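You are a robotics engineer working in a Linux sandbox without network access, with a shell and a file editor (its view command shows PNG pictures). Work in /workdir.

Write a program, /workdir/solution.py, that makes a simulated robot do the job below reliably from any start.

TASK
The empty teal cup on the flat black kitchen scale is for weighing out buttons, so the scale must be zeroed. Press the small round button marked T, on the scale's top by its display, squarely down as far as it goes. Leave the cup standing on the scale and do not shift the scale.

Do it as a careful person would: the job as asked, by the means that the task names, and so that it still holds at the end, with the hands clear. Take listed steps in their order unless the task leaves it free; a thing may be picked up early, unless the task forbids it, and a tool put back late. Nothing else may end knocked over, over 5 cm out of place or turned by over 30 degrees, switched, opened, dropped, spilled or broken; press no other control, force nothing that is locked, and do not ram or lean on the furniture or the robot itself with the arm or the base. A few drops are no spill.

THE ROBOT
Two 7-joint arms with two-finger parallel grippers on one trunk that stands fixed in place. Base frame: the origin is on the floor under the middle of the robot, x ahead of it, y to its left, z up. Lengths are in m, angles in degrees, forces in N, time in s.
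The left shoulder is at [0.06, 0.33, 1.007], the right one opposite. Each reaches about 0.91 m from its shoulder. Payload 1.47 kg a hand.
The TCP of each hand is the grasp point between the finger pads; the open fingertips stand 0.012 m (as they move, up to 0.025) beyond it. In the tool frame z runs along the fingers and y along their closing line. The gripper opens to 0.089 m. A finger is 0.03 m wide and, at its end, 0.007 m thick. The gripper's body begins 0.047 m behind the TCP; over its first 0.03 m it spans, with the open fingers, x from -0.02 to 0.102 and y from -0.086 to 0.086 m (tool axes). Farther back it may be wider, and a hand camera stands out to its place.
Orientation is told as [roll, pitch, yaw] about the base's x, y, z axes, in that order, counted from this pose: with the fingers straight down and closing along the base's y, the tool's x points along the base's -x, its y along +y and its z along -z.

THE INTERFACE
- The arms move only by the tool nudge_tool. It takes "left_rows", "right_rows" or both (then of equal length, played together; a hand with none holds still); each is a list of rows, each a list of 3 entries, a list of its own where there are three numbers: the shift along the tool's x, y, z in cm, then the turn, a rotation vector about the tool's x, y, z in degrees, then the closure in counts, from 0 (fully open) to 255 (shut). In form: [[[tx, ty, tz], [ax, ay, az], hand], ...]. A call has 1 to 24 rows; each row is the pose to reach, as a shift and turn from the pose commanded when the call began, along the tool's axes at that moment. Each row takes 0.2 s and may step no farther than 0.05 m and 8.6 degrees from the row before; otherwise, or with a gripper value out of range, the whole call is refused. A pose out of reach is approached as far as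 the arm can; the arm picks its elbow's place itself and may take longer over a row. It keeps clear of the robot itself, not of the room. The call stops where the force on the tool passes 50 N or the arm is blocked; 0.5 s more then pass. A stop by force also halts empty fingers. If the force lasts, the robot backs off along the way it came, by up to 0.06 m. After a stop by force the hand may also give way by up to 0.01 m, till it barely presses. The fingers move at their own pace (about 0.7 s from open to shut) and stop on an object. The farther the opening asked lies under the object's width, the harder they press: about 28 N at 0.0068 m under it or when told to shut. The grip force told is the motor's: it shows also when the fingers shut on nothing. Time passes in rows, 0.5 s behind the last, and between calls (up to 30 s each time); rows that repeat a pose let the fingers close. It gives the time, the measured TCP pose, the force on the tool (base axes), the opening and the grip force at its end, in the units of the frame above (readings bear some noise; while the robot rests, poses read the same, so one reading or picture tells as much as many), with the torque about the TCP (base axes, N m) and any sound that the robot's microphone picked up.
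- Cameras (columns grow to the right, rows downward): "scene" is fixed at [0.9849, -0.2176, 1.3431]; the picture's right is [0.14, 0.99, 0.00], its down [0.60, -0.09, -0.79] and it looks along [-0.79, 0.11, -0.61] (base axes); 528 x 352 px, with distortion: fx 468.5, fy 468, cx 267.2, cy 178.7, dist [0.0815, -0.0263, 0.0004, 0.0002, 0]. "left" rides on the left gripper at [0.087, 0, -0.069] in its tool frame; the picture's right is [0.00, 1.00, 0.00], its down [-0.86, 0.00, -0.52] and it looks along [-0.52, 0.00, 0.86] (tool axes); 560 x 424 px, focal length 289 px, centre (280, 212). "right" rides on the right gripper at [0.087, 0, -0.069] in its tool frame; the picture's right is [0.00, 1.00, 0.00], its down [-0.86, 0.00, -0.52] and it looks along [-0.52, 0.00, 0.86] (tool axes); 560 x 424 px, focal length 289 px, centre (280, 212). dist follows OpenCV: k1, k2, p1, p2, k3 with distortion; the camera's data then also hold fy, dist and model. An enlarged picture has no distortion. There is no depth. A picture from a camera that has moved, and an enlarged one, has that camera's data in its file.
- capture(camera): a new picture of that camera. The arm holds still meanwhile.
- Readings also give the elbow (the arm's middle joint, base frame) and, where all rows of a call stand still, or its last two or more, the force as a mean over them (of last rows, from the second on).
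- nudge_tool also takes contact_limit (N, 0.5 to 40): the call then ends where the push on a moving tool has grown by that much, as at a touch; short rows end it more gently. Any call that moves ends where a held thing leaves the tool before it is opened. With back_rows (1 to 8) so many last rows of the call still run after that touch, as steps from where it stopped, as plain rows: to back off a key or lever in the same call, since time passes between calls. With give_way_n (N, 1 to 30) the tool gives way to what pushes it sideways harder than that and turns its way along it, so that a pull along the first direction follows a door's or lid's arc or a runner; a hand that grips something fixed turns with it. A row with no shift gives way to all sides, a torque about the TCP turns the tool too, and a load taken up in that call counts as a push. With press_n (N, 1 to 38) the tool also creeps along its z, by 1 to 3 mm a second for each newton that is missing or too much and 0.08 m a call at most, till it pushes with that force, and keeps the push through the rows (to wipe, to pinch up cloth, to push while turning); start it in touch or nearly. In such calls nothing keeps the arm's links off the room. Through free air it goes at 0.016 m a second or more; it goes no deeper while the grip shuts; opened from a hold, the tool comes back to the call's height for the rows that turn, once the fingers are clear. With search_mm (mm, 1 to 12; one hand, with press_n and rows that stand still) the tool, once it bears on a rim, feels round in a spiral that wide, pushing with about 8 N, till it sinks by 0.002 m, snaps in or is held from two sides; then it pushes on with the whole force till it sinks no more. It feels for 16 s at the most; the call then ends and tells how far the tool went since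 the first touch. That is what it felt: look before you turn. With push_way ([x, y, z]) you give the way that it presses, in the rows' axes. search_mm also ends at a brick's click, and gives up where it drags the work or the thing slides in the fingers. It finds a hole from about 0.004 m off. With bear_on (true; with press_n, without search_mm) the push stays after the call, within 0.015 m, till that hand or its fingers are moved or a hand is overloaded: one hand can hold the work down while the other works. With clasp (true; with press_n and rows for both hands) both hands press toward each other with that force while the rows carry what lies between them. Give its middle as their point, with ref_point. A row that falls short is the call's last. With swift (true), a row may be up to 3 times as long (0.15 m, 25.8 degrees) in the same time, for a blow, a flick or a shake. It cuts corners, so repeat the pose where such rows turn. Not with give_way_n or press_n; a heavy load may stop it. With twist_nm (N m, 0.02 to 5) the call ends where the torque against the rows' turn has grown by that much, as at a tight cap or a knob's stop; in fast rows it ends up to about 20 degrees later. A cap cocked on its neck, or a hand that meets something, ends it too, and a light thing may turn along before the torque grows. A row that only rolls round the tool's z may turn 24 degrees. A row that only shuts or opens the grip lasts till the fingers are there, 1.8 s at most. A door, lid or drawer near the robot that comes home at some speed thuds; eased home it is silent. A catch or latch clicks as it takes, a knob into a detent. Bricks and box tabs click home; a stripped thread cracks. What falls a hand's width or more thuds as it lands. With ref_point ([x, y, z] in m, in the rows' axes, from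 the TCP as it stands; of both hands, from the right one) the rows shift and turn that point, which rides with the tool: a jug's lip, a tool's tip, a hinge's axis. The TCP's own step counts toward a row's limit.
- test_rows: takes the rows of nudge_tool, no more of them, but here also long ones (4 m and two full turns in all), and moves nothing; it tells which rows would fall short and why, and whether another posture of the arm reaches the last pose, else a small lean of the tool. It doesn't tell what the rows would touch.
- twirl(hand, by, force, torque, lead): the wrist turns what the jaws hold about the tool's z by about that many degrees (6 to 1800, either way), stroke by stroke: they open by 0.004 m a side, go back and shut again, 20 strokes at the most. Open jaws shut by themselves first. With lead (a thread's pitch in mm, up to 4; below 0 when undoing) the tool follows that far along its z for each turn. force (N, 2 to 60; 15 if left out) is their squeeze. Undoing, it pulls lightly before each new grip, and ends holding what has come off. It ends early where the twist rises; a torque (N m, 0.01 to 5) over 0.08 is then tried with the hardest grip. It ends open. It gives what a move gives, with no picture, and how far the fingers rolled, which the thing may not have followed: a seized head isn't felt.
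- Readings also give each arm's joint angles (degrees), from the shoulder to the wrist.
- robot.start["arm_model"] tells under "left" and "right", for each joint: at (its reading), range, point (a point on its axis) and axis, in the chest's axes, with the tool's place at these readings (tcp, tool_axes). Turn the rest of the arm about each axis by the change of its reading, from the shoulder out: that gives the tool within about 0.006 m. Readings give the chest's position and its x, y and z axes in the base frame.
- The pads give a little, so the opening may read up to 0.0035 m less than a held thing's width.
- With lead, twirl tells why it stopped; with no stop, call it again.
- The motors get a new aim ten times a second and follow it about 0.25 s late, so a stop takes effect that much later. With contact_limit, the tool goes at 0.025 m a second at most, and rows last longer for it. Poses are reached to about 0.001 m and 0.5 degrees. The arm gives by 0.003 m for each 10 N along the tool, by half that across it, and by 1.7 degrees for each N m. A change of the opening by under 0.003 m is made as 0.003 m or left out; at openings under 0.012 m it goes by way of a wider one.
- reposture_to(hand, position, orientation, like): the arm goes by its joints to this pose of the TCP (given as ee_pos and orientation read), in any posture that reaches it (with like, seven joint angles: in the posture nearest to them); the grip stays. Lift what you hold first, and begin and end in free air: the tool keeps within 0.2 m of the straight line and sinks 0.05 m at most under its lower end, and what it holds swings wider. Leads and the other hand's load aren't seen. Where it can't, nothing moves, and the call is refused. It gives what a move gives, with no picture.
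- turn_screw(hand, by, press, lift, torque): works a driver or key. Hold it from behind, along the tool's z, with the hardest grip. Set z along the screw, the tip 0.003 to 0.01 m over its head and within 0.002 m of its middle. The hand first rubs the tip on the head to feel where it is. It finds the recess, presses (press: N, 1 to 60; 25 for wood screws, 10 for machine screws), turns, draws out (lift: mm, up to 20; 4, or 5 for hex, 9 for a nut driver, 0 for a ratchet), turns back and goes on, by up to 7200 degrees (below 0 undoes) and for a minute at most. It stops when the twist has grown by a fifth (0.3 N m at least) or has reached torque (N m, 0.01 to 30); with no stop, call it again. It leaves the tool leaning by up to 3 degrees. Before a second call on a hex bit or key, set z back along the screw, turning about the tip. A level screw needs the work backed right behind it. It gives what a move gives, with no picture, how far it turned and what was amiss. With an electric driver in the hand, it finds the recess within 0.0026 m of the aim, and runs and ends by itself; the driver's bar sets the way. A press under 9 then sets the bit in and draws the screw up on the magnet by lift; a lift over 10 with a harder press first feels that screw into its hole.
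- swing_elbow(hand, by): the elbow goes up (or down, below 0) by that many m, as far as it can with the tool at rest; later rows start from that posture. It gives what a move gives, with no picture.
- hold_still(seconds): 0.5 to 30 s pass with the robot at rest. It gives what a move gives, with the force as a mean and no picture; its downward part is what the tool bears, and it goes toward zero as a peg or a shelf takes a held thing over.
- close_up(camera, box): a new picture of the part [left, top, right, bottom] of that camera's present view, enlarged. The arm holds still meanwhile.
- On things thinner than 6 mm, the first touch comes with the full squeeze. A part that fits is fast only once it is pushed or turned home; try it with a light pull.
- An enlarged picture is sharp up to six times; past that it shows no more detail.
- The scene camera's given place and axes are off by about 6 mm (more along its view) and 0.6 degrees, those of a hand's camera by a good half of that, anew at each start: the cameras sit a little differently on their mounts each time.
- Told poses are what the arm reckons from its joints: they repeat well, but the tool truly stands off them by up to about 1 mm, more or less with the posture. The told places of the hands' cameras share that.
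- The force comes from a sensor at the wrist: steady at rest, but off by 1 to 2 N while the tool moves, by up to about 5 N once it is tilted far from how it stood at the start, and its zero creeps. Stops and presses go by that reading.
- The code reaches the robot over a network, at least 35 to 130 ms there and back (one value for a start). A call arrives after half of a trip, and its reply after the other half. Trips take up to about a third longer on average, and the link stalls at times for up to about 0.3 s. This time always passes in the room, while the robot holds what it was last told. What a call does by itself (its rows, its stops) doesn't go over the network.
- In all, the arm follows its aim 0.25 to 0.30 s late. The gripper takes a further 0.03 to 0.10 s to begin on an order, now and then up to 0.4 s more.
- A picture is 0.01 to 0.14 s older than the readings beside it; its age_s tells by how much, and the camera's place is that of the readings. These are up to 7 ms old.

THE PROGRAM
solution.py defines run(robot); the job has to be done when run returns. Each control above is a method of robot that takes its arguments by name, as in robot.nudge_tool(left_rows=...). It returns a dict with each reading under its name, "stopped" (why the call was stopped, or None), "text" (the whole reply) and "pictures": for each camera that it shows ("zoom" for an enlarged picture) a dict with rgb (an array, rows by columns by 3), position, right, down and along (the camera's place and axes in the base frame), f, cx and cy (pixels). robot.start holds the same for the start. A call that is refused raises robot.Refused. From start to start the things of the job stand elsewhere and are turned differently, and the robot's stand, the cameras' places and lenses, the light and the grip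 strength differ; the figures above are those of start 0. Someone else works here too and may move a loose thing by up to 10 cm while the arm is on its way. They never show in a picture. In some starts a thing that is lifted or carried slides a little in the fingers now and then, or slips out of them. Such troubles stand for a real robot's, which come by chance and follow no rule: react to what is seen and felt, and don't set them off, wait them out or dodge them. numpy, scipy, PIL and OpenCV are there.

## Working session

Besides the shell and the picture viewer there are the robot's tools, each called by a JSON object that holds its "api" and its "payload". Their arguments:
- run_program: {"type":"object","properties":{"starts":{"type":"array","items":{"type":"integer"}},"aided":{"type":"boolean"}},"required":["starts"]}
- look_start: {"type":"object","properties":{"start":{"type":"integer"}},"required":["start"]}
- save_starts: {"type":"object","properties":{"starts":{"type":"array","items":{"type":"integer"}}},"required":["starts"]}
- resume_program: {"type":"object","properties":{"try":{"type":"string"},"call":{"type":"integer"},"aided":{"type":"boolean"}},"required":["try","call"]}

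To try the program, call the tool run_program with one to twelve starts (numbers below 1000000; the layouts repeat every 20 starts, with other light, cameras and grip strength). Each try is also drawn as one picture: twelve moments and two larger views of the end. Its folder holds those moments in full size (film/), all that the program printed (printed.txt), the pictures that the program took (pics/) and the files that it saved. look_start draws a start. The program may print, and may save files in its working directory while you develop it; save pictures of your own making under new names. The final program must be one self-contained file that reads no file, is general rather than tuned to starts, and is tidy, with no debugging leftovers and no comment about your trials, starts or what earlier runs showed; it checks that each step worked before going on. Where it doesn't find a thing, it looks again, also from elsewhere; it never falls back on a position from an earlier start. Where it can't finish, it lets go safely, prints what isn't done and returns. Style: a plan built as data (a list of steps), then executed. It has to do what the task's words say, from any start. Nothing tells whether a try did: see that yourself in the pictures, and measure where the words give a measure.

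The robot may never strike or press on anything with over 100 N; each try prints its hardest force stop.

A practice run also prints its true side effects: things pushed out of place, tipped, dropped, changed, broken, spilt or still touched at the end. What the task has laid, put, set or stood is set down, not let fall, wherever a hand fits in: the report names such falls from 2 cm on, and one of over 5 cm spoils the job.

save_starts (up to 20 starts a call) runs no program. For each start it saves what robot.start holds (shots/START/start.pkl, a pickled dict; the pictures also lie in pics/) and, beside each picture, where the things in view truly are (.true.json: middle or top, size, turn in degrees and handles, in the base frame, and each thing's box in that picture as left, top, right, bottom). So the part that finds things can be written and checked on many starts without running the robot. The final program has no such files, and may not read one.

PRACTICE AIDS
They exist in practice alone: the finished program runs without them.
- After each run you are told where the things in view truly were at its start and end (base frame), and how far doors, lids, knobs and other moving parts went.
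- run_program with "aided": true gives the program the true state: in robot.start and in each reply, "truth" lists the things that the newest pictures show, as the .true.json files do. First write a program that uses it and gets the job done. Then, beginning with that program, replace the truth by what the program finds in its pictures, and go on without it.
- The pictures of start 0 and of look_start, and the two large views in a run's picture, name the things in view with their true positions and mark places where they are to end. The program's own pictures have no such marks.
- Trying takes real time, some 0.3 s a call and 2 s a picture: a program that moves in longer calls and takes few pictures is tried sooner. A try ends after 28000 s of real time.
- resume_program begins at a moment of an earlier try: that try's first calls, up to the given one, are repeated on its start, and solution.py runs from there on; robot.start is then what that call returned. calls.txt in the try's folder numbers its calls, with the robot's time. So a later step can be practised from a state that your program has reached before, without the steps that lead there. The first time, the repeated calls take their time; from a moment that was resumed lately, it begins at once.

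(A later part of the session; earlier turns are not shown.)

{"api": "run_program", "payload": {"starts": [0], "aided": true}}

```text
start 0: the program ran to its end; ended at 24 s after 22 calls; force stops 0; side effects: none; picture: runs/002_start0/film.png
truly, at the start (base frame, m): kitchen scale tare button middle [0.464, -0.111, 0.779], slid to -0.0 (shut 0.0, open 0.002); teal plastic cup middle [0.58, -0.056, 0.801], turned -90.0 degrees; kitchen scale middle [0.55, -0.056, 0.769], turned -90.0 degrees; slim red pouch middle [0.707, 0.308, 0.818]; slim red pouch middle [0.707, 0.308, 0.779]; deep teal pouch middle [0.698, 0.432, 0.87]
truly, at the end (base frame, m): kitchen scale tare button middle [0.464, -0.111, 0.779], slid to -0.0 (shut 0.0, open 0.002); teal plastic cup middle [0.58, -0.056, 0.801], turned -90.0 degrees; kitchen scale middle [0.55, -0.056, 0.769], turned -90.0 degrees; slim red pouch middle [0.707, 0.308, 0.818]; slim red pouch middle [0.707, 0.308, 0.779]; deep teal pouch middle [0.698, 0.432, 0.87]
truly, parts that move: kitchen scale tare button slides from 0 (shut) to 2 (open) mm: -0 at the start, -0 to 2 on the way, -0 at the end
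t hand): the force on the tool changed by as much as was asked; the commanded pose now lies on the row's line, as far along as the tool got
[{'name': 'kitchen scale tare button', 'centre': [0.464, -0.111, 0.779], 'handles': [[0.464, -0.111, 0.78]], 'moves': 'slides', 'axis': [0.0, 0.0, -1.0], 'now': 0.0004, 'shut_open': [0.0, 0.002]}]
8.6 [0.4644, -0.1109, 0.8036] [0.0, 0.1, -0.1] [0.3, 0.4, 0.8] [-0.01, -0.02, 0.0] None [0.0003] chest axes: [[1.0, 0.0, 0.0], [0.0, 1.0, 0.0], [0.0, 0.0, 1.0]]
9.8 [0.4644, -0.1109, 0.8031] [0.0, 0.1, -0.1] [-0.3, 0.0, 1.4] [0.02, -0.03, 0.0] None [0.0009] chest axes: [[1.0, 0.0, 0.0], [0.0, 1.0, 0.0], [0.0, 0.0, 1.0]]
11.0 [0.4644, -0.1109, 0.8031] [0.0, 0.1, -0.1] [-0.1, 0.0, 1.3] [0.01, 0.0, 0.0] None [0.0009] chest axes: [[1.0, 0.0, 0.0], [0.0, 1.0, 0.0], [0.0, 0.0, 1.0]]
12.2 [0.4642, -0.1108, 0.8028] [0.0, 0.1, -0.1] [-0.2, 0.0, 1.8] [0.0, -0.01, 0.0] None [0.0013] chest axes: [[1.0, 0.0, 0.0], [0.0, 1.0, 0.0], [0.0, 0.0, 1.0]]
13.3 [0.4642, -0.1108, 0.8025] [0.0, 0.1, -0.1] [-0.1, 0.0, 1.9] [0.0, 0.0, 0.0] None [0.0016] chest axes: [[1.0, 0.0, 0.0], [0.0, 1.0, 0.0], [0.0, 0.0, 1.0]]
14.5 [0.4643, -0.111, 0.802] [0.0, 0.1, -0.1] [-1.3, -0.2, 4.1] [-0.01, -0.03, 0.0] None [0.002] chest axes: [[1.0, 0.0, 0.0001], [0.0, 1.0, 0.0], [-0.0001, 0.0, 1.0]]
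15.7 [0.4643, -0.111, 0.802] [0.0, 0.1, -0.1] [-1.0, -0.2, 3.7] [-0.01, 0.02, 0.0] None [0.002] chest axes: [[1.0, 0.0, 0.0001], [0.0, 1.0, 0.0], [-0.0001, 0.0, 1.0]]
16.9 [0.4643, -0.111, 0.802] [0.0, 0.1, -0.1] [-1.5, -0.4, 5.0] [0.02, 0.03, 0.0] None [0.002] chest axes: [[1.0, 0.0, 0.0001], [0.0, 1.0, 0.0], [-0.0001, 0.0, 1.0]]
18.1 [0.4643, -0.111, 0.8019] [0.0, 0.1, -0.1] [-2.5, -0.3, 7.3] [-0.04, 0.04, 0.0] None [0.002] chest axes: [[1.0, 0.0, 0.0002], [0.0, 1.0, 0.0], [-0.0002, 0.0, 1.0]]
19.3 [0.4643, -0.111, 0.8019] [0.0, 0.1, -0.1] [-2.5, -0.1, 7.2] [-0.07, 0.03, 0.01] None [0.002] chest axes: [[1.0, 0.0, 0.0002], [0.0, 1.0, 0.0], [-0.0002, 0.0, 1.0]]
20.5 [0.4644, -0.111, 0.8018] [0.0, 0.1, -0.1] [-3.6, -0.6, 9.1] [-0.03, 0.04, 0.01] None [0.002] chest axes: [[1.0, 0.0, 0.0002], [0.0, 1.0, 0.0], [-0.0002, 0.0, 1.0]]
21.6 [0.4644, -0.111, 0.8018] [0.0, 0.1, -0.1] [-3.2, -0.5, 9.3] [-0.03, 0.09, -0.01] None [0.002] chest axes: [[1.0, 0.0, 0.0002], [0.0, 1.0, 0.0], [-0.0002, 0.0, 1.0]]
22.5 [0.4629, -0.1104, 0.8362] [0.1, -0.5, 0.3] [-0.2, 0.5, 0.1] [-0.07, -0.03, 0.0] None []
23.7 [0.4645, -0.1116, 0.9296] [0.1, 0.1, 0.2] [0.1, 0.3, -0.6] [-0.03, 0.01, 0.0] None []
```

```bash
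cd /workdir/runs/002_start0; cat printed.txt | head -90; ls . pics film; cat calls.txt | cut -c1-200 | head -12
```

```text
2.0 [0.4645, -0.111, 0.96] [-0.1, 0.0, -0.2] [0.3, 0.0, -0.1] [0.0, 0.03, 0.0] None []
t: 2.0
left_ee_pos: [0.4514, 0.1004, 1.0492]
left_orientation: [0.0, 0.1, 0.0]
left_force: [0.1, 0.0, -0.1]
left_moment: [0.0, 0.0, 0.0]
left_grip_width: 0.0887
left_gripper_force: 0.2
left_joint angles: [29.5, -5.0, 0.9, 108.9, 0.1, 76.1, -149.7]
left_elbow: [0.083, 0.3161, 1.3029]
right_ee_pos: [0.4645, -0.111, 0.96]
right_orientation: [-0.1, 0.0, -0.2]
right_force: [0.3, 0.0, -0.1]
right_moment: [0.0, 0.03, 0.0]
right_grip_width: 0.0
right_gripper_force: 22.9
right_joint angles: [-70.8, -48.9, 78.5, 115.9, 48.2, 81.3, 172.5]
right_elbow: [0.0377, -0.111, 1.208]
right joints allow a turn about the tool's z of: [10.0, -360.0]
chest position: [0.0002, -0.0001, 1.0069]
chest axes: [[1.0, 0.0, -0.0001], [0.0, 1.0, 0.0], [0.0001, 0.0, 1.0]]
3.2 [0.4643, -0.1116, 0.879] [0.0, 0.2, -0.2] [-0.1, -0.6, -0.4] [0.08, -0.02, 0.0] None []
4.0 [0.4635, -0.1108, 0.8407] [-0.1, -0.2, 0.3] [0.1, 0.2, -0.6] [-0.04, 0.01, 0.0] None []
4.8 [0.4645, -0.1107, 0.8198] [0.0, 0.2, -0.1] [-0.3, 0.3, 0.0] [-0.04, -0.05, 0.0] None []
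2.80 times; it has an f, cx and cy of its own
7.4 [0.4644, -0.1109, 0.8036] [0.0, 0.1, -0.1] [-0.1, 0.2, 0.9] [-0.02, -0.05, 0.01] stopped in row 10 (right hand): the force on the tool changed by as much as was asked; the commanded pose now lies on the row's line, as far along as the tool got []
t: 7.4
left_ee_pos: [0.4514, 0.1004, 1.0492]
left_orientation: [0.0, 0.0, 0.0]
left_force: [0.0, 0.0, 0.0]
left_moment: [0.0, -0.01, 0.0]
left_grip_width: 0.0887
left_gripper_force: 0.0
left_joint angles: [29.5, -5.0, 0.9, 108.9, 0.1, 76.1, -149.7]
left_elbow: [0.083, 0.3161, 1.3029]
right_ee_pos: [0.4644, -0.1109, 0.8036]
right_orientation: [0.0, 0.1, -0.1]
right_force: [-0.1, 0.2, 0.9]
right_moment: [-0.02, -0.05, 0.01]
right_grip_width: 0.0
right_gripper_force: 22.4
right_joint angles: [-78.2, -54.6, 99.2, 125.1, 63.5, 64.0, 166.0]
right_elbow: [0.0608, -0.0811, 1.17]
right joints allow a turn about the tool's z of: [10.0, -360.0]
chest position: [0.0001, -0.0001, 1.0069]
chest axes: [[1.0, 0.0, 0.0], [0.0, 1.0, 0.0], [0.0, 0.0, 1.0]]
heard: click
stopped in row 10 (right hand): the force on the tool changed by as much as was asked; the commanded pose now lies on the row's line, as far along as the tool got
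[{'name': 'kitchen scale tare button', 'centre': [0.464, -0.111, 0.779], 'handles': [[0.464, -0.111, 0.78]], 'moves': 'slides', 'axis': [0.0, 0.0, -1.0], 'now': 0.0004, 'shut_open': [0.0, 0.002]}]
8.6 [0.4644, -0.1109, 0.8036] [0.0, 0.1, -0.1] [0.3, 0.4, 0.8] [-0.01, -0.02, 0.0] None [0.0003] chest axes: [[1.0, 0.0, 0.0], [0.0, 1.0, 0.0], [0.0, 0.0, 1.0]]
9.8 [0.4644, -0.1109, 0.8031] [0.0, 0.1, -0.1] [-0.3, 0.0, 1.4] [0.02, -0.03, 0.0] None [0.0009] chest axes: [[1.0, 0.0, 0.0], [0.0, 1.0, 0.0], [0.0, 0.0, 1.0]]
11.0 [0.4644, -0.1109, 0.8031] [0.0, 0.1, -0.1] [-0.1, 0.0, 1.3] [0.01, 0.0, 0.0] None [0.0009] chest axes: [[1.0, 0.0, 0.0], [0.0, 1.0, 0.0], [0.0, 0.0, 1.0]]
12.2 [0.4642, -0.1108, 0.8028] [0.0, 0.1, -0.1] [-0.2, 0.0, 1.8] [0.0, -0.01, 0.0] None [0.0013] chest axes: [[1.0, 0.0, 0.0], [0.0, 1.0, 0.0], [0.0, 0.0, 1.0]]
13.3 [0.4642, -0.1108, 0.8025] [0.0, 0.1, -0.1] [-0.1, 0.0, 1.9] [0.0, 0.0, 0.0] None [0.0016] chest axes: [[1.0, 0.0, 0.0], [0.0, 1.0, 0.0], [0.0, 0.0, 1.0]]
14.5 [0.4643, -0.111, 0.802] [0.0, 0.1, -0.1] [-1.3, -0.2, 4.1] [-0.01, -0.03, 0.0] None [0.002] chest axes: [[1.0, 0.0, 0.0001], [0.0, 1.0, 0.0], [-0.0001, 0.0, 1.0]]
15.7 [0.4643, -0.111, 0.802] [0.0, 0.1, -0.1] [-1.0, -0.2, 3.7] [-0.01, 0.02, 0.0] None [0.002] chest axes: [[1.0, 0.0, 0.0001], [0.0, 1.0, 0.0], [-0.0001, 0.0, 1.0]]
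16.9 [0.4643, -0.111, 0.802] [0.0, 0.1, -0.1] [-1.5, -0.4, 5.0] [0.02, 0.03, 0.0] None [0.002] chest axes: [[1.0, 0.0, 0.0001], [0.0, 1.0, 0.0], [-0.0001, 0.0, 1.0]]
18.1 [0.4643, -0.111, 0.8019] [0.0, 0.1, -0.1] [-2.5, -0.3, 7.3] [-0.04, 0.04, 0.0] None [0.002] chest axes: [[1.0, 0.0, 0.0002], [0.0, 1.0, 0.0], [-0.0002, 0.0, 1.0]]
19.3 [0.4643, -0.111, 0.8019] [0.0, 0.1, -0.1] [-2.5, -0.1, 7.2] [-0.07, 0.03, 0.01] None [0.002] chest axes: [[1.0, 0.0, 0.0002], [0.0, 1.0, 0.0], [-0.0002, 0.0, 1.0]]
20.5 [0.4644, -0.111, 0.8018] [0.0, 0.1, -0.1] [-3.6, -0.6, 9.1] [-0.03, 0.04, 0.01] None [0.002] chest axes: [[1.0, 0.0, 0.0002], [0.0, 1.0, 0.0], [-0.0002, 0.0, 1.0]]
21.6 [0.4644, -0.111, 0.8018] [0.0, 0.1, -0.1] [-3.2, -0.5, 9.3] [-0.03, 0.09, -0.01] None [0.002] chest axes: [[1.0, 0.0, 0.0002], [0.0, 1.0, 0.0], [-0.0002, 0.0, 1.0]]
22.5 [0.4629, -0.1104, 0.8362] [0.1, -0.5, 0.3] [-0.2, 0.5, 0.1] [-0.07, -0.03, 0.0] None []
23.7 [0.4645, -0.1116, 0.9296] [0.1, 0.1, 0.2] [0.1, 0.3, -0.6] [-0.03, 0.01, 0.0] None []
.:
calls.txt
film
film.png
pics
printed.txt
solution.py

film:
00_0s.png
01_0s.png
02_7s.png
03_7s.png
04_7s.png
05_13s.png
06_13s.png
07_19s.png
08_19s.png
09_19s.png
10_24s.png
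11_24s.png

pics:
000_left.json
000_left.png
000_right.json
000_right.png
000_scene.json
000_scene.png
002_zoom.json
002_zoom.png
006_zoom.json
006_zoom.png
023_zoom.json
023_zoom.png
1 2.0 s nudge_tool
2 2.0 s close_up
3 3.2 s nudge_tool
4 4.0 s nudge_tool
5 4.8 s nudge_tool
6 4.8 s close_up
7 7.4 s nudge_tool
8 8.6 s nudge_tool
9 9.8 s nudge_tool
10 11.0 s nudge_tool
11 12.2 s nudge_tool
12 13.3 s nudge_tool
```

View /workdir/runs/002_start0/film.png

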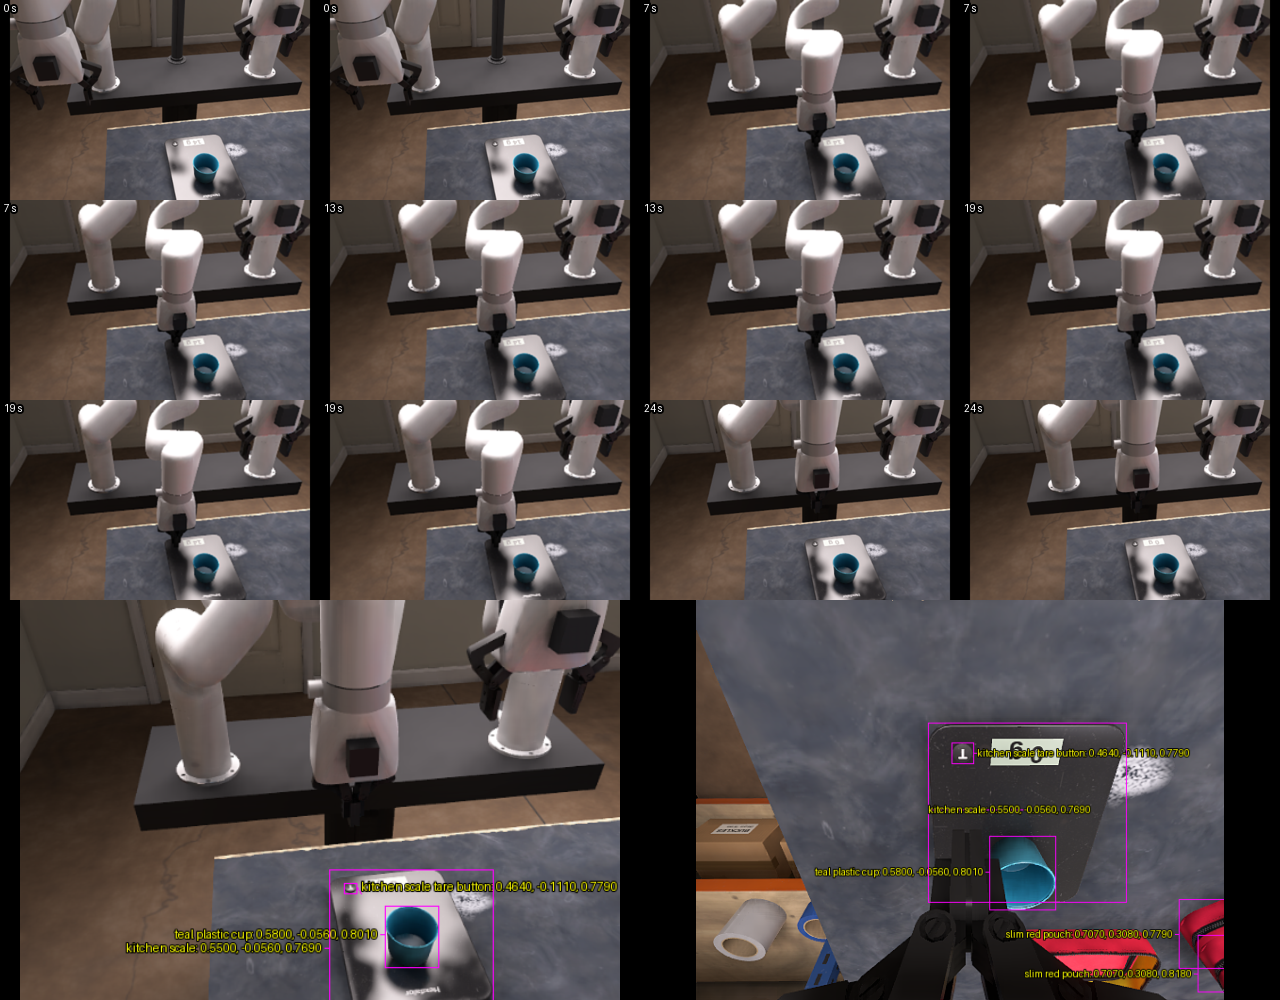

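```bash
cd /workdir/runs/002_start0/pics; cat 002_zoom.json; python3 -c "
import cv2,numpy as np
a=[cv2.imread(f) for f in ('002_zoom.png','006_zoom.png','023_zoom.png')]
print([x.shape for x in a])
cv2.imwrite('/workdir/v.png',np.hstack(a))"
```

```text
{"position": [0.3775, -0.1099, 1.0297], "right": [0.0029, 1.0, -0.0001], "down": [0.8571, -0.0023, 0.5152], "along": [0.5152, -0.0015, -0.8571], "f": 808.5, "cx": 224.0, "cy": 315.6, "age_s": 0.025}[(424, 560, 3), (424, 560, 3), (424, 560, 3)]
```

View /workdir/v.png

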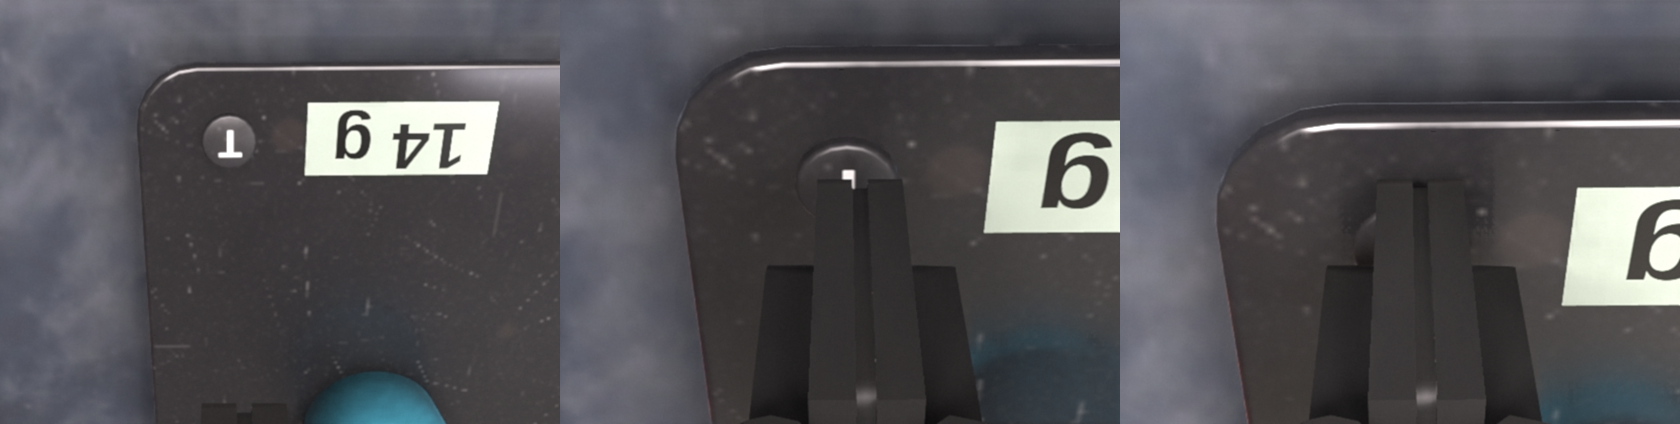

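```bash
cd /workdir; cat > rect.py <<'E'
import cv2,json,numpy as np
def load(p):
    d=json.load(open(p+'.json')); d={k:(np.array(v) if isinstance(v,list) else v) for k,v in d.items()}
    d['rgb']=cv2.imread(p+'.png')[:,:,::-1].copy(); return d
if __name__=='__main__':
    c=load('runs/002_start0/pics/002_zoom')
    s=0.000125
    u,v=np.meshgrid(np.arange(-0.11,0.04,s),np.arange(0.035,-0.035,-s))
    P=np.stack([0.464+v,-0.111-u,0*u+0.779],-1)-c['position']
    z=P@c['along']; x=c['cx']+c['f']*(P@c['right'])/z; y=c['cy']+c['f']*(P@c['down'])/z
    im=cv2.remap(c['rgb'],x.astype('f4'),y.astype('f4'),cv2.INTER_CUBIC)
    g=im.mean(2)
    n,l,st,ce=cv2.connectedComponentsWithStats((g>155).astype('u1'))
    for a in st[1:]:
        if a[4]>500: print('u',-110+a[0]/8,-110+(a[0]+a[2])/8,'v',35-a[1]/8,35-(a[1]+a[3])/8,a[4]/64)
    f=[cv2.resize(cv2.imread(f'runs/002_start0/film/{n}.png'),None,fx=1,fy=1) for n in ('05_13s','09_19s','11_24s')]
    print(f[0].shape)
    H,W=f[0].shape[:2]
    f=np.hstack([cv2.resize(x[int(H*.62):int(H*.82),int(W*.5):int(W*.72)],(400,240),interpolation=cv2.INTER_CUBIC) for x in f])
    cv2.imwrite('v.png',np.vstack([im[:,:1200,::-1],f]))
E
python3 rect.py
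```

```text
u -86.875 -26.75 v 10.5 -13.875 1158.625
u -63.625 -59.25 v 4.875 -1.625 16.65625
u -6.625 1.375 v 4.375 -5.0 33.421875
u -44.625 -39.5 v 3.0 -4.625 32.046875
u -104.125 17.375 v -19.0 -24.75 144.8125
(400, 640, 3)
```

View /workdir/v.png

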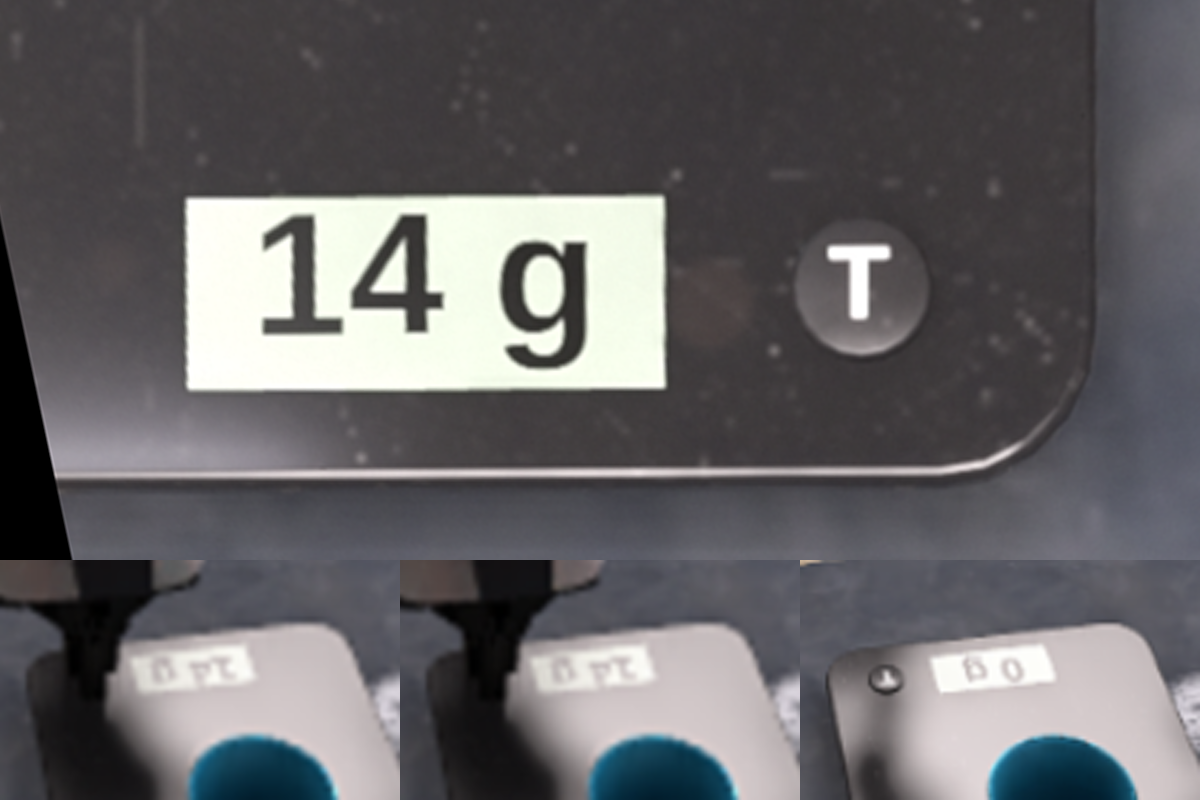

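{"api": "save_starts", "payload": {"starts": [20,21,22,23,24,25,26,27,28,29,30,31,32,33,34,35,36,37,38,39]}}

```text
shots/20: start.pkl, pics/000_scene.true.json, pics/000_right.true.json, pics/000_left.true.json
shots/21: start.pkl, pics/000_scene.true.json, pics/000_right.true.json, pics/000_left.true.json
shots/22: start.pkl, pics/000_scene.true.json, pics/000_right.true.json, pics/000_left.true.json
shots/23: start.pkl, pics/000_scene.true.json, pics/000_right.true.json, pics/000_left.true.json
shots/24: start.pkl, pics/000_scene.true.json, pics/000_right.true.json, pics/000_left.true.json
shots/25: start.pkl, pics/000_scene.true.json, pics/000_right.true.json, pics/000_left.true.json
shots/26: start.pkl, pics/000_scene.true.json, pics/000_right.true.json, pics/000_left.true.json
shots/27: start.pkl, pics/000_scene.true.json, pics/000_right.true.json, pics/000_left.true.json
shots/28: start.pkl, pics/000_scene.true.json, pics/000_right.true.json, pics/000_left.true.json
shots/29: start.pkl, pics/000_scene.true.json, pics/000_right.true.json, pics/000_left.true.json
shots/30: start.pkl, pics/000_scene.true.json, pics/000_right.true.json, pics/000_left.true.json
shots/31: start.pkl, pics/000_scene.true.json, pics/000_right.true.json, pics/000_left.true.json
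shots/32: start.pkl, pics/000_scene.true.json, pics/000_right.true.json, pics/000_left.true.json
shots/33: start.pkl, pics/000_scene.true.json, pics/000_right.true.json, pics/000_left.true.json
shots/34: start.pkl, pics/000_scene.true.json, pics/000_right.true.json, pics/000_left.true.json
shots/35: start.pkl, pics/000_scene.true.json, pics/000_right.true.json, pics/000_left.true.json
shots/36: start.pkl, pics/000_scene.true.json, pics/000_right.true.json, pics/000_left.true.json
shots/37: start.pkl, pics/000_scene.true.json, pics/000_right.true.json, pics/000_left.true.json
shots/38: start.pkl, pics/000_scene.true.json, pics/000_right.true.json, pics/000_left.true.json
shots/39: start.pkl, pics/000_scene.true.json, pics/000_right.true.json, pics/000_left.true.json
```

{"api": "save_starts", "payload": {"starts": [40,41,42,43,44,45,46,47,48,49,50,51,52,53,54,55,56,57,58,59]}}

```text
shots/40: start.pkl, pics/000_scene.true.json, pics/000_right.true.json, pics/000_left.true.json
shots/41: start.pkl, pics/000_scene.true.json, pics/000_right.true.json, pics/000_left.true.json
shots/42: start.pkl, pics/000_scene.true.json, pics/000_right.true.json, pics/000_left.true.json
shots/43: start.pkl, pics/000_scene.true.json, pics/000_right.true.json, pics/000_left.true.json
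shots/44: start.pkl, pics/000_scene.true.json, pics/000_right.true.json, pics/000_left.true.json
shots/45: start.pkl, pics/000_scene.true.json, pics/000_right.true.json, pics/000_left.true.json
shots/46: start.pkl, pics/000_scene.true.json, pics/000_right.true.json, pics/000_left.true.json
shots/47: start.pkl, pics/000_scene.true.json, pics/000_right.true.json, pics/000_left.true.json
shots/48: start.pkl, pics/000_scene.true.json, pics/000_right.true.json, pics/000_left.true.json
shots/49: start.pkl, pics/000_scene.true.json, pics/000_right.true.json, pics/000_left.true.json
shots/50: start.pkl, pics/000_scene.true.json, pics/000_right.true.json, pics/000_left.true.json
shots/51: start.pkl, pics/000_scene.true.json, pics/000_right.true.json, pics/000_left.true.json
shots/52: start.pkl, pics/000_scene.true.json, pics/000_right.true.json, pics/000_left.true.json
shots/53: start.pkl, pics/000_scene.true.json, pics/000_right.true.json, pics/000_left.true.json
shots/54: start.pkl, pics/000_scene.true.json, pics/000_right.true.json, pics/000_left.true.json
shots/55: start.pkl, pics/000_scene.true.json, pics/000_right.true.json, pics/000_left.true.json
shots/56: start.pkl, pics/000_scene.true.json, pics/000_right.true.json, pics/000_left.true.json
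shots/57: start.pkl, pics/000_scene.true.json, pics/000_right.true.json, pics/000_left.true.json
shots/58: start.pkl, pics/000_scene.true.json, pics/000_right.true.json, pics/000_left.true.json
shots/59: start.pkl, pics/000_scene.true.json, pics/000_right.true.json, pics/000_left.true.json
```

```bash
cd /workdir; cat > vision.py <<'E'
from dataclasses import dataclass

import cv2
import numpy as np

# The scale's front panel (m), seen as its display is read: the button lies right of the display.
DISPLAY_SIZE = (0.060, 0.024)
DISPLAY_TO_BUTTON = 0.055
BUTTON_HEIGHT = 0.002
MARK_STROKES = [(-0.004, 0.004, 0.0029, 0.0047), (-0.0012, 0.0012, -0.0047, 0.0047)]
MARK_MATCH = 0.7
UP = np.array([0.0, 0.0, 1.0])


@dataclass
class Panel:
    """Middle of the button's top, and the heading (rad) from the display to the button."""
    button: np.ndarray
    heading: float

    @property
    def across(self):
        return np.array([np.cos(self.heading), np.sin(self.heading), 0.0])

    @property
    def inward(self):
        return np.cross(UP, self.across)

    @property
    def display(self):
        return self.button - DISPLAY_TO_BUTTON * self.across - BUTTON_HEIGHT * UP


def lens(pic):
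    matrix = np.array([[pic["f"], 0, pic["cx"] - 0.5],
                       [0, pic.get("fy", pic["f"]), pic["cy"] - 0.5],
                       [0, 0, 1]])
    return matrix, np.asarray(pic.get("dist", np.zeros(5)), float)


def camera_axes(pic):
    return np.column_stack([pic["right"], pic["down"], pic["along"]])


def to_pixels(pic, points):
    local = (np.reshape(points, (-1, 3)) - pic["position"]) @ camera_axes(pic)
    matrix, dist = lens(pic)
    pixels = cv2.projectPoints(local, np.zeros(3), np.zeros(3), matrix, dist)[0]
    return pixels.reshape(np.shape(points)[:-1] + (2,))


def to_rays(pic, pixels):
    flat = cv2.undistortPoints(np.asarray(pixels, float).reshape(-1, 1, 2), *lens(pic))[:, 0]
    return np.column_stack([flat, np.ones(len(flat))]) @ camera_axes(pic).T


def patch_grid(half_size, step):
    nu, nv = (int(round(half / step)) for half in half_size)
    return np.meshgrid(np.arange(-nu, nu + 1) * step, np.arange(nv, -nv - 1, -1) * step)


def top_view(pic, panel, centre, half_size, step):
    """The picture laid flat around a level point, upright as the panel is read."""
    u, v = patch_grid(half_size, step)
    points = centre + u[..., None] * panel.across + v[..., None] * panel.inward
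    pixels = to_pixels(pic, points).astype(np.float32)
    return cv2.remap(pic["rgb"], pixels[..., 0], pixels[..., 1], cv2.INTER_LINEAR)


def grey(rgb):
    return cv2.cvtColor(np.ascontiguousarray(rgb), cv2.COLOR_RGB2GRAY)


def find_displays(pic):
    """Bright level rectangles of the display's shape, as (middle, heading of the long side)."""
    image = cv2.GaussianBlur(grey(pic["rgb"]), (0, 0), 0.7)
    rows, columns = image.shape
    groups = []
    for level in range(50, 251, 8):
        contours, _ = cv2.findContours((image > level).astype(np.uint8), cv2.RETR_LIST,
                                       cv2.CHAIN_APPROX_SIMPLE)
        for contour in contours:
            area = -cv2.contourArea(contour, oriented=True)
            if area < 100:
                continue
            x, y, width, height = cv2.boundingRect(contour)
            if min(x, y, columns - x - width, rows - y - height) < 1:
                continue
            hull = cv2.convexHull(contour)
            rays = to_rays(pic, hull)
            if area < 0.5 * cv2.contourArea(hull) or rays[:, 2].max() > -0.2:
                continue
            outline = (rays[:, :2] / -rays[:, 2:]).astype(np.float32)
            middle, (length, breadth), angle = cv2.minAreaRect(outline)
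            if length < breadth:
                length, breadth, angle = breadth, length, angle + 90
            shape = length / breadth * DISPLAY_SIZE[1] / DISPLAY_SIZE[0]
            if not 0.8 < shape < 1.2 or cv2.contourArea(outline) < 0.85 * length * breadth:
                continue
            for group in groups:
                if np.hypot(*(group[0][:2] - middle)) < 0.1 * length and 0.8 < group[0][2] / length < 1.25:
                    angle += 180 * np.round((group[0][3] - angle) / 180)
                    group.append(np.array([*middle, length, angle]))
                    break
            else:
                groups.append([np.array([*middle, length, angle])])
    medians = [np.median(group, axis=0) for group in groups]
    return [(pic["position"] + DISPLAY_SIZE[0] / length * np.array([x, y, -1.0]), np.radians(angle))
            for x, y, length, angle in medians]


def find_mark(pic, panel, reach=0.007):
    """Best match of the letter T within reach of the panel's button, as (score, point)."""
    step, half = 0.0002, 0.007
    u, v = patch_grid((half, half), step)
    letter = np.zeros(u.shape, np.float32)
    for left, right, bottom, top in MARK_STROKES:
        letter[(abs(2 * u - left - right) <= right - left + step) & (abs(2 * v - bottom - top) <= top - bottom + step)] = 1
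    pixel = np.linalg.norm(panel.button - pic["position"]) / pic["f"]
    letter = cv2.GaussianBlur(letter, (0, 0), max(1.0, 0.8 * pixel / step))
    patch = grey(top_view(pic, panel, panel.button, (half + reach, half + reach), step))
    scores = cv2.matchTemplate(patch.astype(np.float32), letter, cv2.TM_CCOEFF_NORMED)
    _, score, _, (column, row) = cv2.minMaxLoc(scores)
    middle = len(scores) // 2
    return score, panel.button + step * ((column - middle) * panel.across + (middle - row) * panel.inward)


def find_panel(pic, debug=None):
    """The display that has a T beside it, as (score, panel, display's middle), or None."""
    best = None
    for display, angle in find_displays(pic):
        if pic["position"][2] - display[2] > 1.2: continue
        for heading in (angle, angle + np.pi):
            panel = Panel(np.zeros(3), heading)
            panel.button = display - panel.display
            score, mark = find_mark(pic, panel)
            if debug is not None: debug.append((score, mark))
            if score > MARK_MATCH and (best is None or score > best[0]):
                best = score, Panel(mark, heading), display
    return best
E
cat > t1.py <<'E'
import pickle,json,time,sys,numpy as np
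from vision import *
import collections
models=collections.Counter()
for i in range(60):
    s=pickle.load(open(f'shots/{i}/start.pkl','rb'))
    B=[t for c in ('scene','left','right') for t in json.load(open(f'shots/{i}/pics/000_{c}.true.json'))['things'] if 'button' in t['name']][0]['handles'][0]
    line=f'{i:2d}'
    for c in ('left','right','scene'):
        p=s['pictures'][c]; models[(c,p.get('model'),p['rgb'].shape)]+=1
        dbg=[];t=time.time(); r=find_panel(p,dbg); t=time.time()-t
        false=max([0]+[a for a,m in dbg if np.linalg.norm(m-B)>0.06])
        line+=f' | {c[0]} '+(f'{r[0]:.2f} {np.array2string((r[1].button-B)*1000,formatter={"float":lambda x:f"{x:4.0f}"})} {np.degrees(r[1].heading)%360:4.0f}' if r else ' '*26)+f' f{false:.2f}'
    print(line,f'{t:.2f}s')
print(models)
E
python3 t1.py
```

```text
 0 | l 0.92 [  -5    3   -1]  270 f0.62 | r                            f0.00 | s 0.89 [   3    7    7]  271 f0.35 0.03s
 1 | l 0.80 [   1   -3    7]  270 f0.60 | r 0.88 [   3   -3    9]  270 f0.73 | s 0.74 [  -6    0   -6]  270 f0.21 0.02s
 2 | l 0.96 [  -1    4    7]  270 f0.79 | r                            f0.66 | s 0.94 [  14   -0   19]  272 f0.56 0.02s
 3 | l 0.97 [  -2    5    8]  270 f0.64 | r 0.87 [   6   -1   -5]  270 f0.68 | s 0.91 [  23    9   16]  269 f0.22 0.02s
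 4 | l 0.95 [  -6    2    8]  270 f0.55 | r                            f0.50 | s 0.98 [ -14  -12    7]  271 f0.71 0.08s
 5 | l 0.93 [   2    0    9]  270 f0.65 | r 0.80 [   5    9  -13]  270 f0.66 | s 0.92 [   7    6   10]  270 f0.36 0.02s
 6 | l 0.97 [  -0   -1    8]  270 f0.53 | r 0.90 [  -2   -1    9]  270 f0.74 | s 0.94 [   9   -4    6]  270 f0.52 0.02s
 7 | l 0.91 [  -0    6   -2]  270 f0.46 | r                            f0.00 | s 0.94 [  -0   -4   20]  270 f0.36 0.02s
 8 | l 0.95 [   1    1    9]  270 f0.61 | r                            f0.48 | s 0.86 [   6   12   -1]  270 f0.07 0.02s
 9 | l 0.94 [  -5   -6    8]  270 f0.47 | r 0.77 [  -6   -4    8]  270 f0.41 | s 0.95 [   4    4   16]  270 f0.50 0.02s
10 | l 0.97 [  -5    8    9]  270 f0.56 | r 0.94 [  -5   -5   11]  270 f0.67 | s 0.98 [  -8   -1   15]  270 f0.67 0.09s
11 | l 0.94 [  -2   -1    6]  270 f0.82 | r                            f0.47 | s 0.91 [   2    3    6]  270 f0.61 0.02s
12 | l 0.94 [  -8   -1   10]  270 f0.71 | r 0.82 [   4   -2   -6]  270 f0.38 | s 0.97 [  11  -10   13]  270 f0.34 0.02s
13 | l 0.84 [   1    3   -0]  270 f0.51 | r                            f0.00 | s 0.93 [   2    4    5]  270 f0.27 0.02s
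14 | l 0.97 [  -3    0    8]  270 f0.65 | r                            f0.53 | s 0.92 [  12   -1   14]  270 f0.57 0.02s
15 | l 0.99 [  -0    9    6]  270 f0.62 | r                            f0.00 | s 0.98 [   3   -5   12]  270 f0.51 0.02s
16 | l 0.93 [  -1   -0    0]  270 f0.50 | r                            f0.42 | s 0.97 [ -12   10   -4]  272 f0.37 0.02s
17 | l 0.96 [ -12    8   15]  270 f0.59 | r 0.92 [  -2   -3   16]  270 f0.50 | s 0.94 [  -5  -12   10]  270 f0.38 0.02s
18 | l 0.97 [   1    6    5]  270 f0.65 | r 0.86 [  -4   -4    1]  270 f0.67 | s 0.90 [  -2   -3   -4]  269 f0.21 0.02s
19 | l 0.95 [  -2    2    7]  270 f0.49 | r 0.91 [  -4   -2    9]  270 f0.52 | s 0.94 [  19    1   12]  270 f0.08 0.02s
20 | l 0.94 [   1    6    0]  270 f0.53 | r                            f0.53 | s 0.85 [   1    3   27]  270 f0.40 0.03s
21 | l 0.88 [   2   -1   -9]  270 f0.53 | r 0.78 [ 356 -307  -45]   88 f0.78 | s 0.96 [  -8    5   -5]  270 f0.61 0.02s
22 | l 0.89 [  -0    2   -3]  270 f0.60 | r                            f0.00 | s 0.85 [   0   14  -11]  270 f0.24 0.02s
23 | l 0.93 [   2    0    9]  270 f0.53 | r 0.80 [   2   -1   -1]  270 f0.65 | s 0.94 [   6  -11   12]  272 f0.39 0.02s
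24 | l 0.98 [  -5    1    8]  270 f0.46 | r 0.94 [  -1   -7    1]  270 f0.70 | s 0.85 [   5    0    8]  270 f0.38 0.02s
25 | l 0.95 [   2    4    2]  270 f0.63 | r                            f0.52 | s 0.89 [   9  -13   -1]  270 f0.00 0.02s
26 | l 0.99 [  -2    6   12]  270 f0.57 | r                            f0.50 | s 0.93 [  20    3   11]  270 f0.09 0.02s
27 | l 0.94 [  -3    1    8]  270 f0.62 | r                            f0.00 | s 0.95 [  13   -7    9]  271 f0.34 0.02s
28 | l 0.98 [  -7    1    9]  270 f0.49 | r 0.80 [ 270 -325 -225]   90 f0.80 | s 0.91 [   4   -9    9]  271 f0.42 0.04s
29 | l 0.96 [   2    1   -1]  270 f0.61 | r                            f0.00 | s 0.92 [  -8  -28   31]  270 f0.66 0.06s
30 | l 0.96 [  -3    5    6]  270 f0.40 | r 0.80 [  -4   -4   13]  270 f0.61 | s 0.91 [ -25   -6   26]  270 f0.70 0.04s
31 | l 0.92 [  -0    3    5]  270 f0.57 | r 0.83 [   8   -4   -1]  270 f0.61 | s                            f0.00 0.01s
32 | l 0.93 [   2    5    0]  270 f0.57 | r 0.90 [  -1   -2    5]  270 f0.47 | s 0.97 [   1   -3    6]  271 f0.65 0.07s
33 | l 0.81 [  -4    2   -2]  270 f0.48 | r 0.96 [   2    9   -7]  270 f0.57 | s 0.87 [  -6    2  -11]  269 f0.14 0.02s
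34 | l 0.98 [   3    0    4]  270 f0.57 | r 0.95 [   2    2    6]  270 f0.65 | s                            f0.00 0.01s
35 | l 0.97 [  -4    3   10]  270 f0.59 | r 0.97 [   1   -1    4]  270 f0.42 | s                            f0.00 0.01s
36 | l                            f0.63 | r                            f0.53 | s 0.92 [   3   -2   10]  270 f0.28 0.02s
37 | l 0.97 [ -10    8   17]  270 f0.60 | r 0.81 [   7    7   -8]  270 f0.45 | s 0.94 [  -4   10    9]  270 f0.57 0.02s
38 | l 0.97 [  -5    6   11]  270 f0.51 | r 0.90 [   1    2   -4]  270 f0.61 | s 0.80 [  15    3   31]  270 f0.45 0.03s
39 | l 0.98 [  -8    1    7]  270 f0.42 | r 0.96 [  -2    3    2]  270 f0.23 | s 0.93 [  -1   -2   -2]  270 f0.67 0.02s
40 | l 0.96 [  -4    4    8]  270 f0.46 | r 0.98 [   2   -6   -1]  270 f0.55 | s 0.96 [   8   -0    7]  270 f0.26 0.02s
41 | l 0.94 [   2    4   -5]  270 f0.55 | r                            f0.53 | s 0.92 [  10    9    4]  270 f0.41 0.03s
42 | l 0.97 [  -2    1    6]  270 f0.61 | r                            f0.60 | s 0.92 [  -9   -9    1]  270 f0.20 0.02s
43 | l 0.94 [   1    3    8]  270 f0.58 | r                            f0.66 | s 0.82 [   5   10    2]  269 f0.00 0.02s
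44 | l 0.97 [   2   -1    6]  270 f0.53 | r                            f0.42 | s 0.95 [  16   -3    6]  270 f0.13 0.02s
45 | l 0.97 [  -1    6   11]  270 f0.56 | r                            f0.57 | s 0.93 [  -3   -1   -4]  269 f0.26 0.02s
46 | l 0.97 [  -9    4   14]  270 f0.51 | r 0.76 [   3    2    3]  270 f0.52 | s 0.93 [  -1   -4   15]  271 f0.43 0.02s
47 | l 0.96 [  -1    3    2]  270 f0.43 | r 0.95 [  -4   -5    9]  270 f0.20 | s 0.92 [   9    3   15]  270 f0.40 0.02s
48 | l 0.98 [   2    2   11]  270 f0.50 | r                            f0.38 | s 0.91 [ -21    4  -22]  269 f0.14 0.02s
49 | l 0.98 [  -2    1    9]  270 f0.53 | r                            f0.58 | s 0.98 [   9   -5    4]  270 f0.47 0.02s
50 | l 0.94 [ -10    3    4]  270 f0.59 | r 0.80 [  -1   -2   -0]  270 f0.47 | s 0.95 [   5   -1    9]  269 f0.63 0.03s
51 | l 0.95 [  -6    6    7]  270 f0.54 | r 0.93 [  -4    4   11]  270 f0.51 | s 0.96 [ -13   15   18]  270 f0.40 0.02s
52 | l 0.98 [  -2    5    5]  270 f0.56 | r 0.88 [  -2   -2    1]  270 f0.47 | s 0.82 [  -2   -3   -5]  270 f0.38 0.02s
53 | l                            f0.61 | r                            f0.56 | s 0.93 [ -12    5   12]  270 f0.67 0.05s
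54 | l 0.96 [  -7    9   10]  270 f0.58 | r                            f0.36 | s                            f0.38 0.02s
55 | l 0.98 [   2    1    2]  270 f0.57 | r                            f0.36 | s 0.98 [ -23  -12   26]  270 f0.64 0.04s
56 | l 0.99 [  -1    0   13]  270 f0.54 | r                            f0.56 | s 0.97 [  -1   -8    7]  270 f0.46 0.03s
57 | l 0.98 [  -5   -1    5]  270 f0.53 | r 0.74 [  -2   -4    2]  270 f0.51 | s 0.96 [  24   18   29]  270 f0.52 0.02s
58 | l 0.91 [  -1   -2    7]  270 f0.56 | r 0.85 [   4   -2    2]  270 f0.62 | s 0.89 [   5   -4    3]  271 f0.27 0.02s
59 | l 0.96 [   4    3    6]  270 f0.61 | r 0.93 [   0   -4    5]  270 f0.73 | s                            f0.41 0.02s
Counter({('left', None, (424, 560, 3)): 60, ('right', None, (424, 560, 3)): 60, ('scene', 'radial', (352, 528, 3)): 60})
```

```bash
cd /workdir; cat > t2.py <<'E'
import pickle,json,numpy as np,cv2
from vision import *
ims=[]
for i,c in [(36,'left'),(53,'left'),(21,'right'),(28,'right'),(31,'scene'),(54,'scene')]:
    s=pickle.load(open(f'shots/{i}/start.pkl','rb')); p=s['pictures'][c]
    im=np.zeros((424,560,3),np.uint8); r=p['rgb']; im[:r.shape[0],:r.shape[1]]=r
    for d,a in find_displays(p):
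        cv2.circle(im,tuple(int(x) for x in to_pixels(p,d)),4,(0,255,0),1)
    r=find_panel(p)
    if r: cv2.circle(im,tuple(int(x) for x in to_pixels(p,r[1].button)),8,(255,0,0),2)
    cv2.putText(im,f'{i} {c}',(5,415),0,0.6,(255,255,0),2); ims.append(im)
cv2.imwrite('v.png',np.vstack([np.hstack(ims[:3]),np.hstack(ims[3:])])[:,:,::-1])
E
python3 t2.py
```

```text
(no output)
```

View /workdir/v.png

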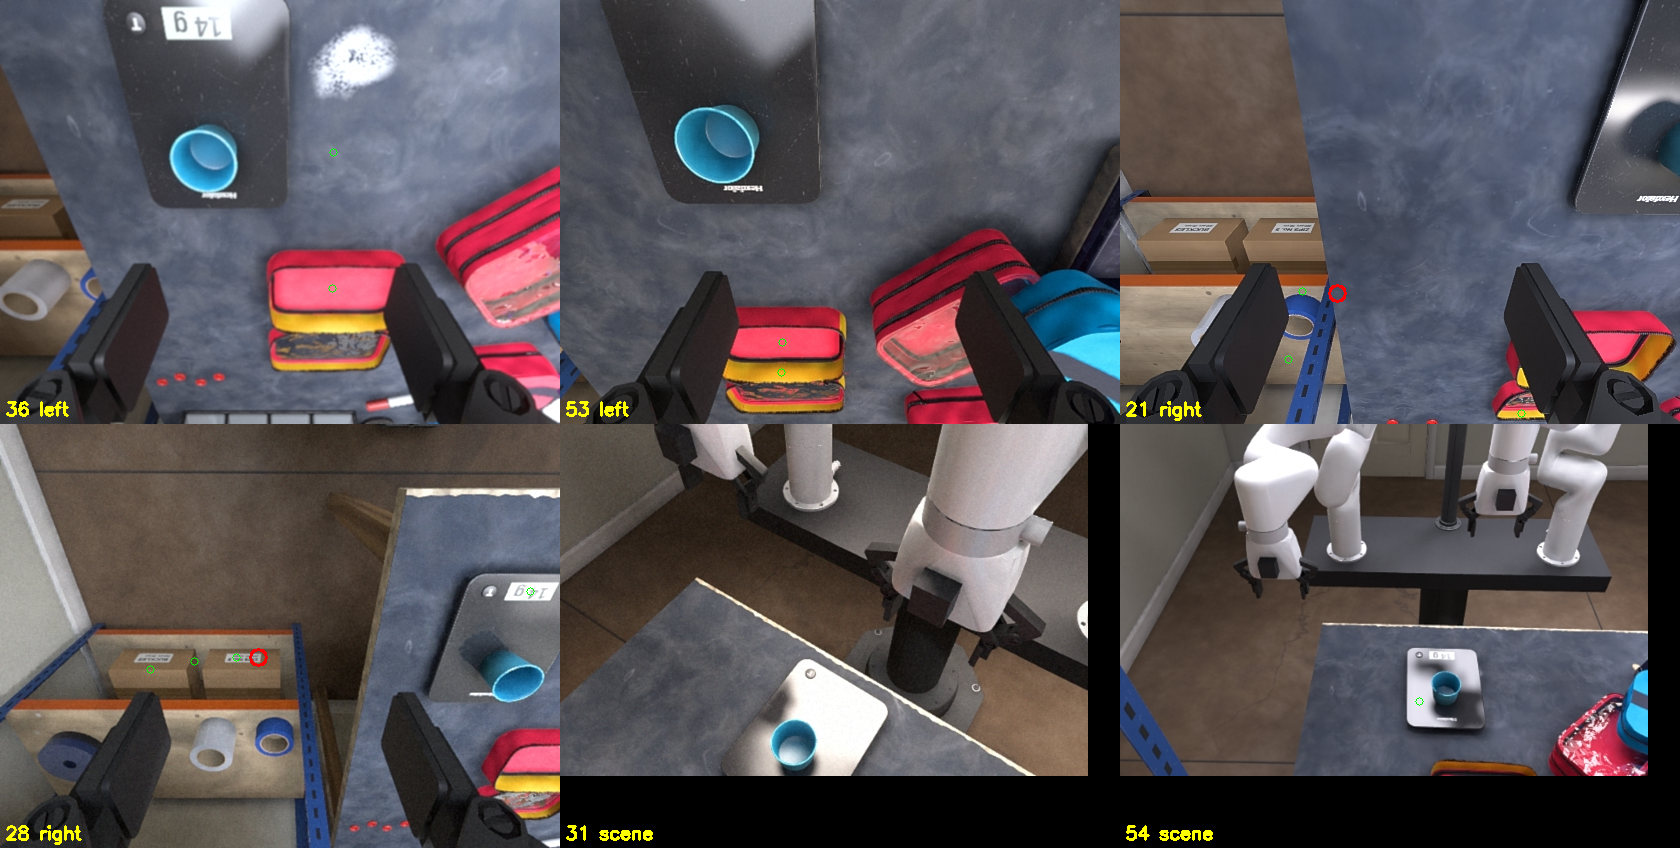

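```bash
cd /workdir; python3 - <<'E'
import pickle,numpy as np,cv2
from vision import *
p=pickle.load(open('shots/36/start.pkl','rb'))['pictures']['left']
image = cv2.GaussianBlur(grey(p["rgb"]), (0, 0), 0.7)
for level in range(50,251,8):
    cs,_=cv2.findContours((image > level).astype(np.uint8), cv2.RETR_LIST,cv2.CHAIN_APPROX_SIMPLE)
    for c in cs:
        if cv2.pointPolygonTest(c,(225,25),False)>0:
            hull=cv2.convexHull(c); rays=to_rays(p,hull); o=(rays[:, :2] / -rays[:, 2:]).astype(np.float32)
            m,(l,b),a=cv2.minAreaRect(o)
            print(level,cv2.contourArea(c,True),cv2.boundingRect(c),round(cv2.contourArea(c)/cv2.contourArea(hull),2),round(max(l,b)/min(l,b)/2.5,2),round(cv2.contourArea(o)/l/b,2))
E
```

```text
50 -214082.5 (0, 0, 560, 424) 0.91 0.65 0.69
58 -206068.0 (0, 0, 560, 424) 0.87 0.64 0.71
66 -187521.5 (0, 0, 560, 424) 0.83 0.56 0.72
74 -163480.5 (0, 0, 560, 424) 0.72 0.55 0.72
82 -134969.5 (0, 0, 560, 424) 0.66 0.4 0.8
90 -65673.5 (158, 0, 402, 266) 0.81 0.48 0.72
98 -62127.0 (160, 0, 400, 264) 0.81 0.5 0.68
106 -57764.5 (160, 0, 400, 252) 0.82 0.52 0.67
114 -53515.5 (160, 0, 400, 243) 0.79 0.53 0.66
122 -5223.0 (160, 0, 130, 57) 0.92 1.06 0.79
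130 -5042.5 (161, 0, 128, 55) 0.91 1.09 0.81
138 -4891.0 (161, 0, 128, 54) 0.91 1.12 0.8
146 -4733.0 (161, 0, 128, 52) 0.91 1.16 0.81
154 -4567.5 (161, 0, 127, 50) 0.91 1.2 0.81
162 -4402.0 (161, 0, 127, 48) 0.92 1.25 0.81
170 -4224.5 (161, 0, 126, 45) 0.93 1.33 0.84
178 -4030.0 (162, 0, 125, 42) 0.94 1.44 0.84
186 -3770.0 (162, 0, 122, 40) 0.94 1.47 0.85
194 -3412.0 (162, 0, 119, 40) 0.92 1.44 0.81
202 -2912.5 (162, 0, 106, 40) 0.9 1.28 0.79
210 -2683.5 (162, 0, 98, 39) 0.89 1.22 0.82
218 -2536.0 (162, 0, 95, 39) 0.87 1.18 0.82
226 -2425.0 (163, 0, 89, 39) 0.87 1.11 0.83
234 -2087.5 (163, 0, 85, 39) 0.79 1.06 0.83
242 -1781.0 (163, 0, 81, 38) 0.71 1.04 0.84
250 -1087.0 (164, 0, 72, 38) 0.48 0.93 0.86
```

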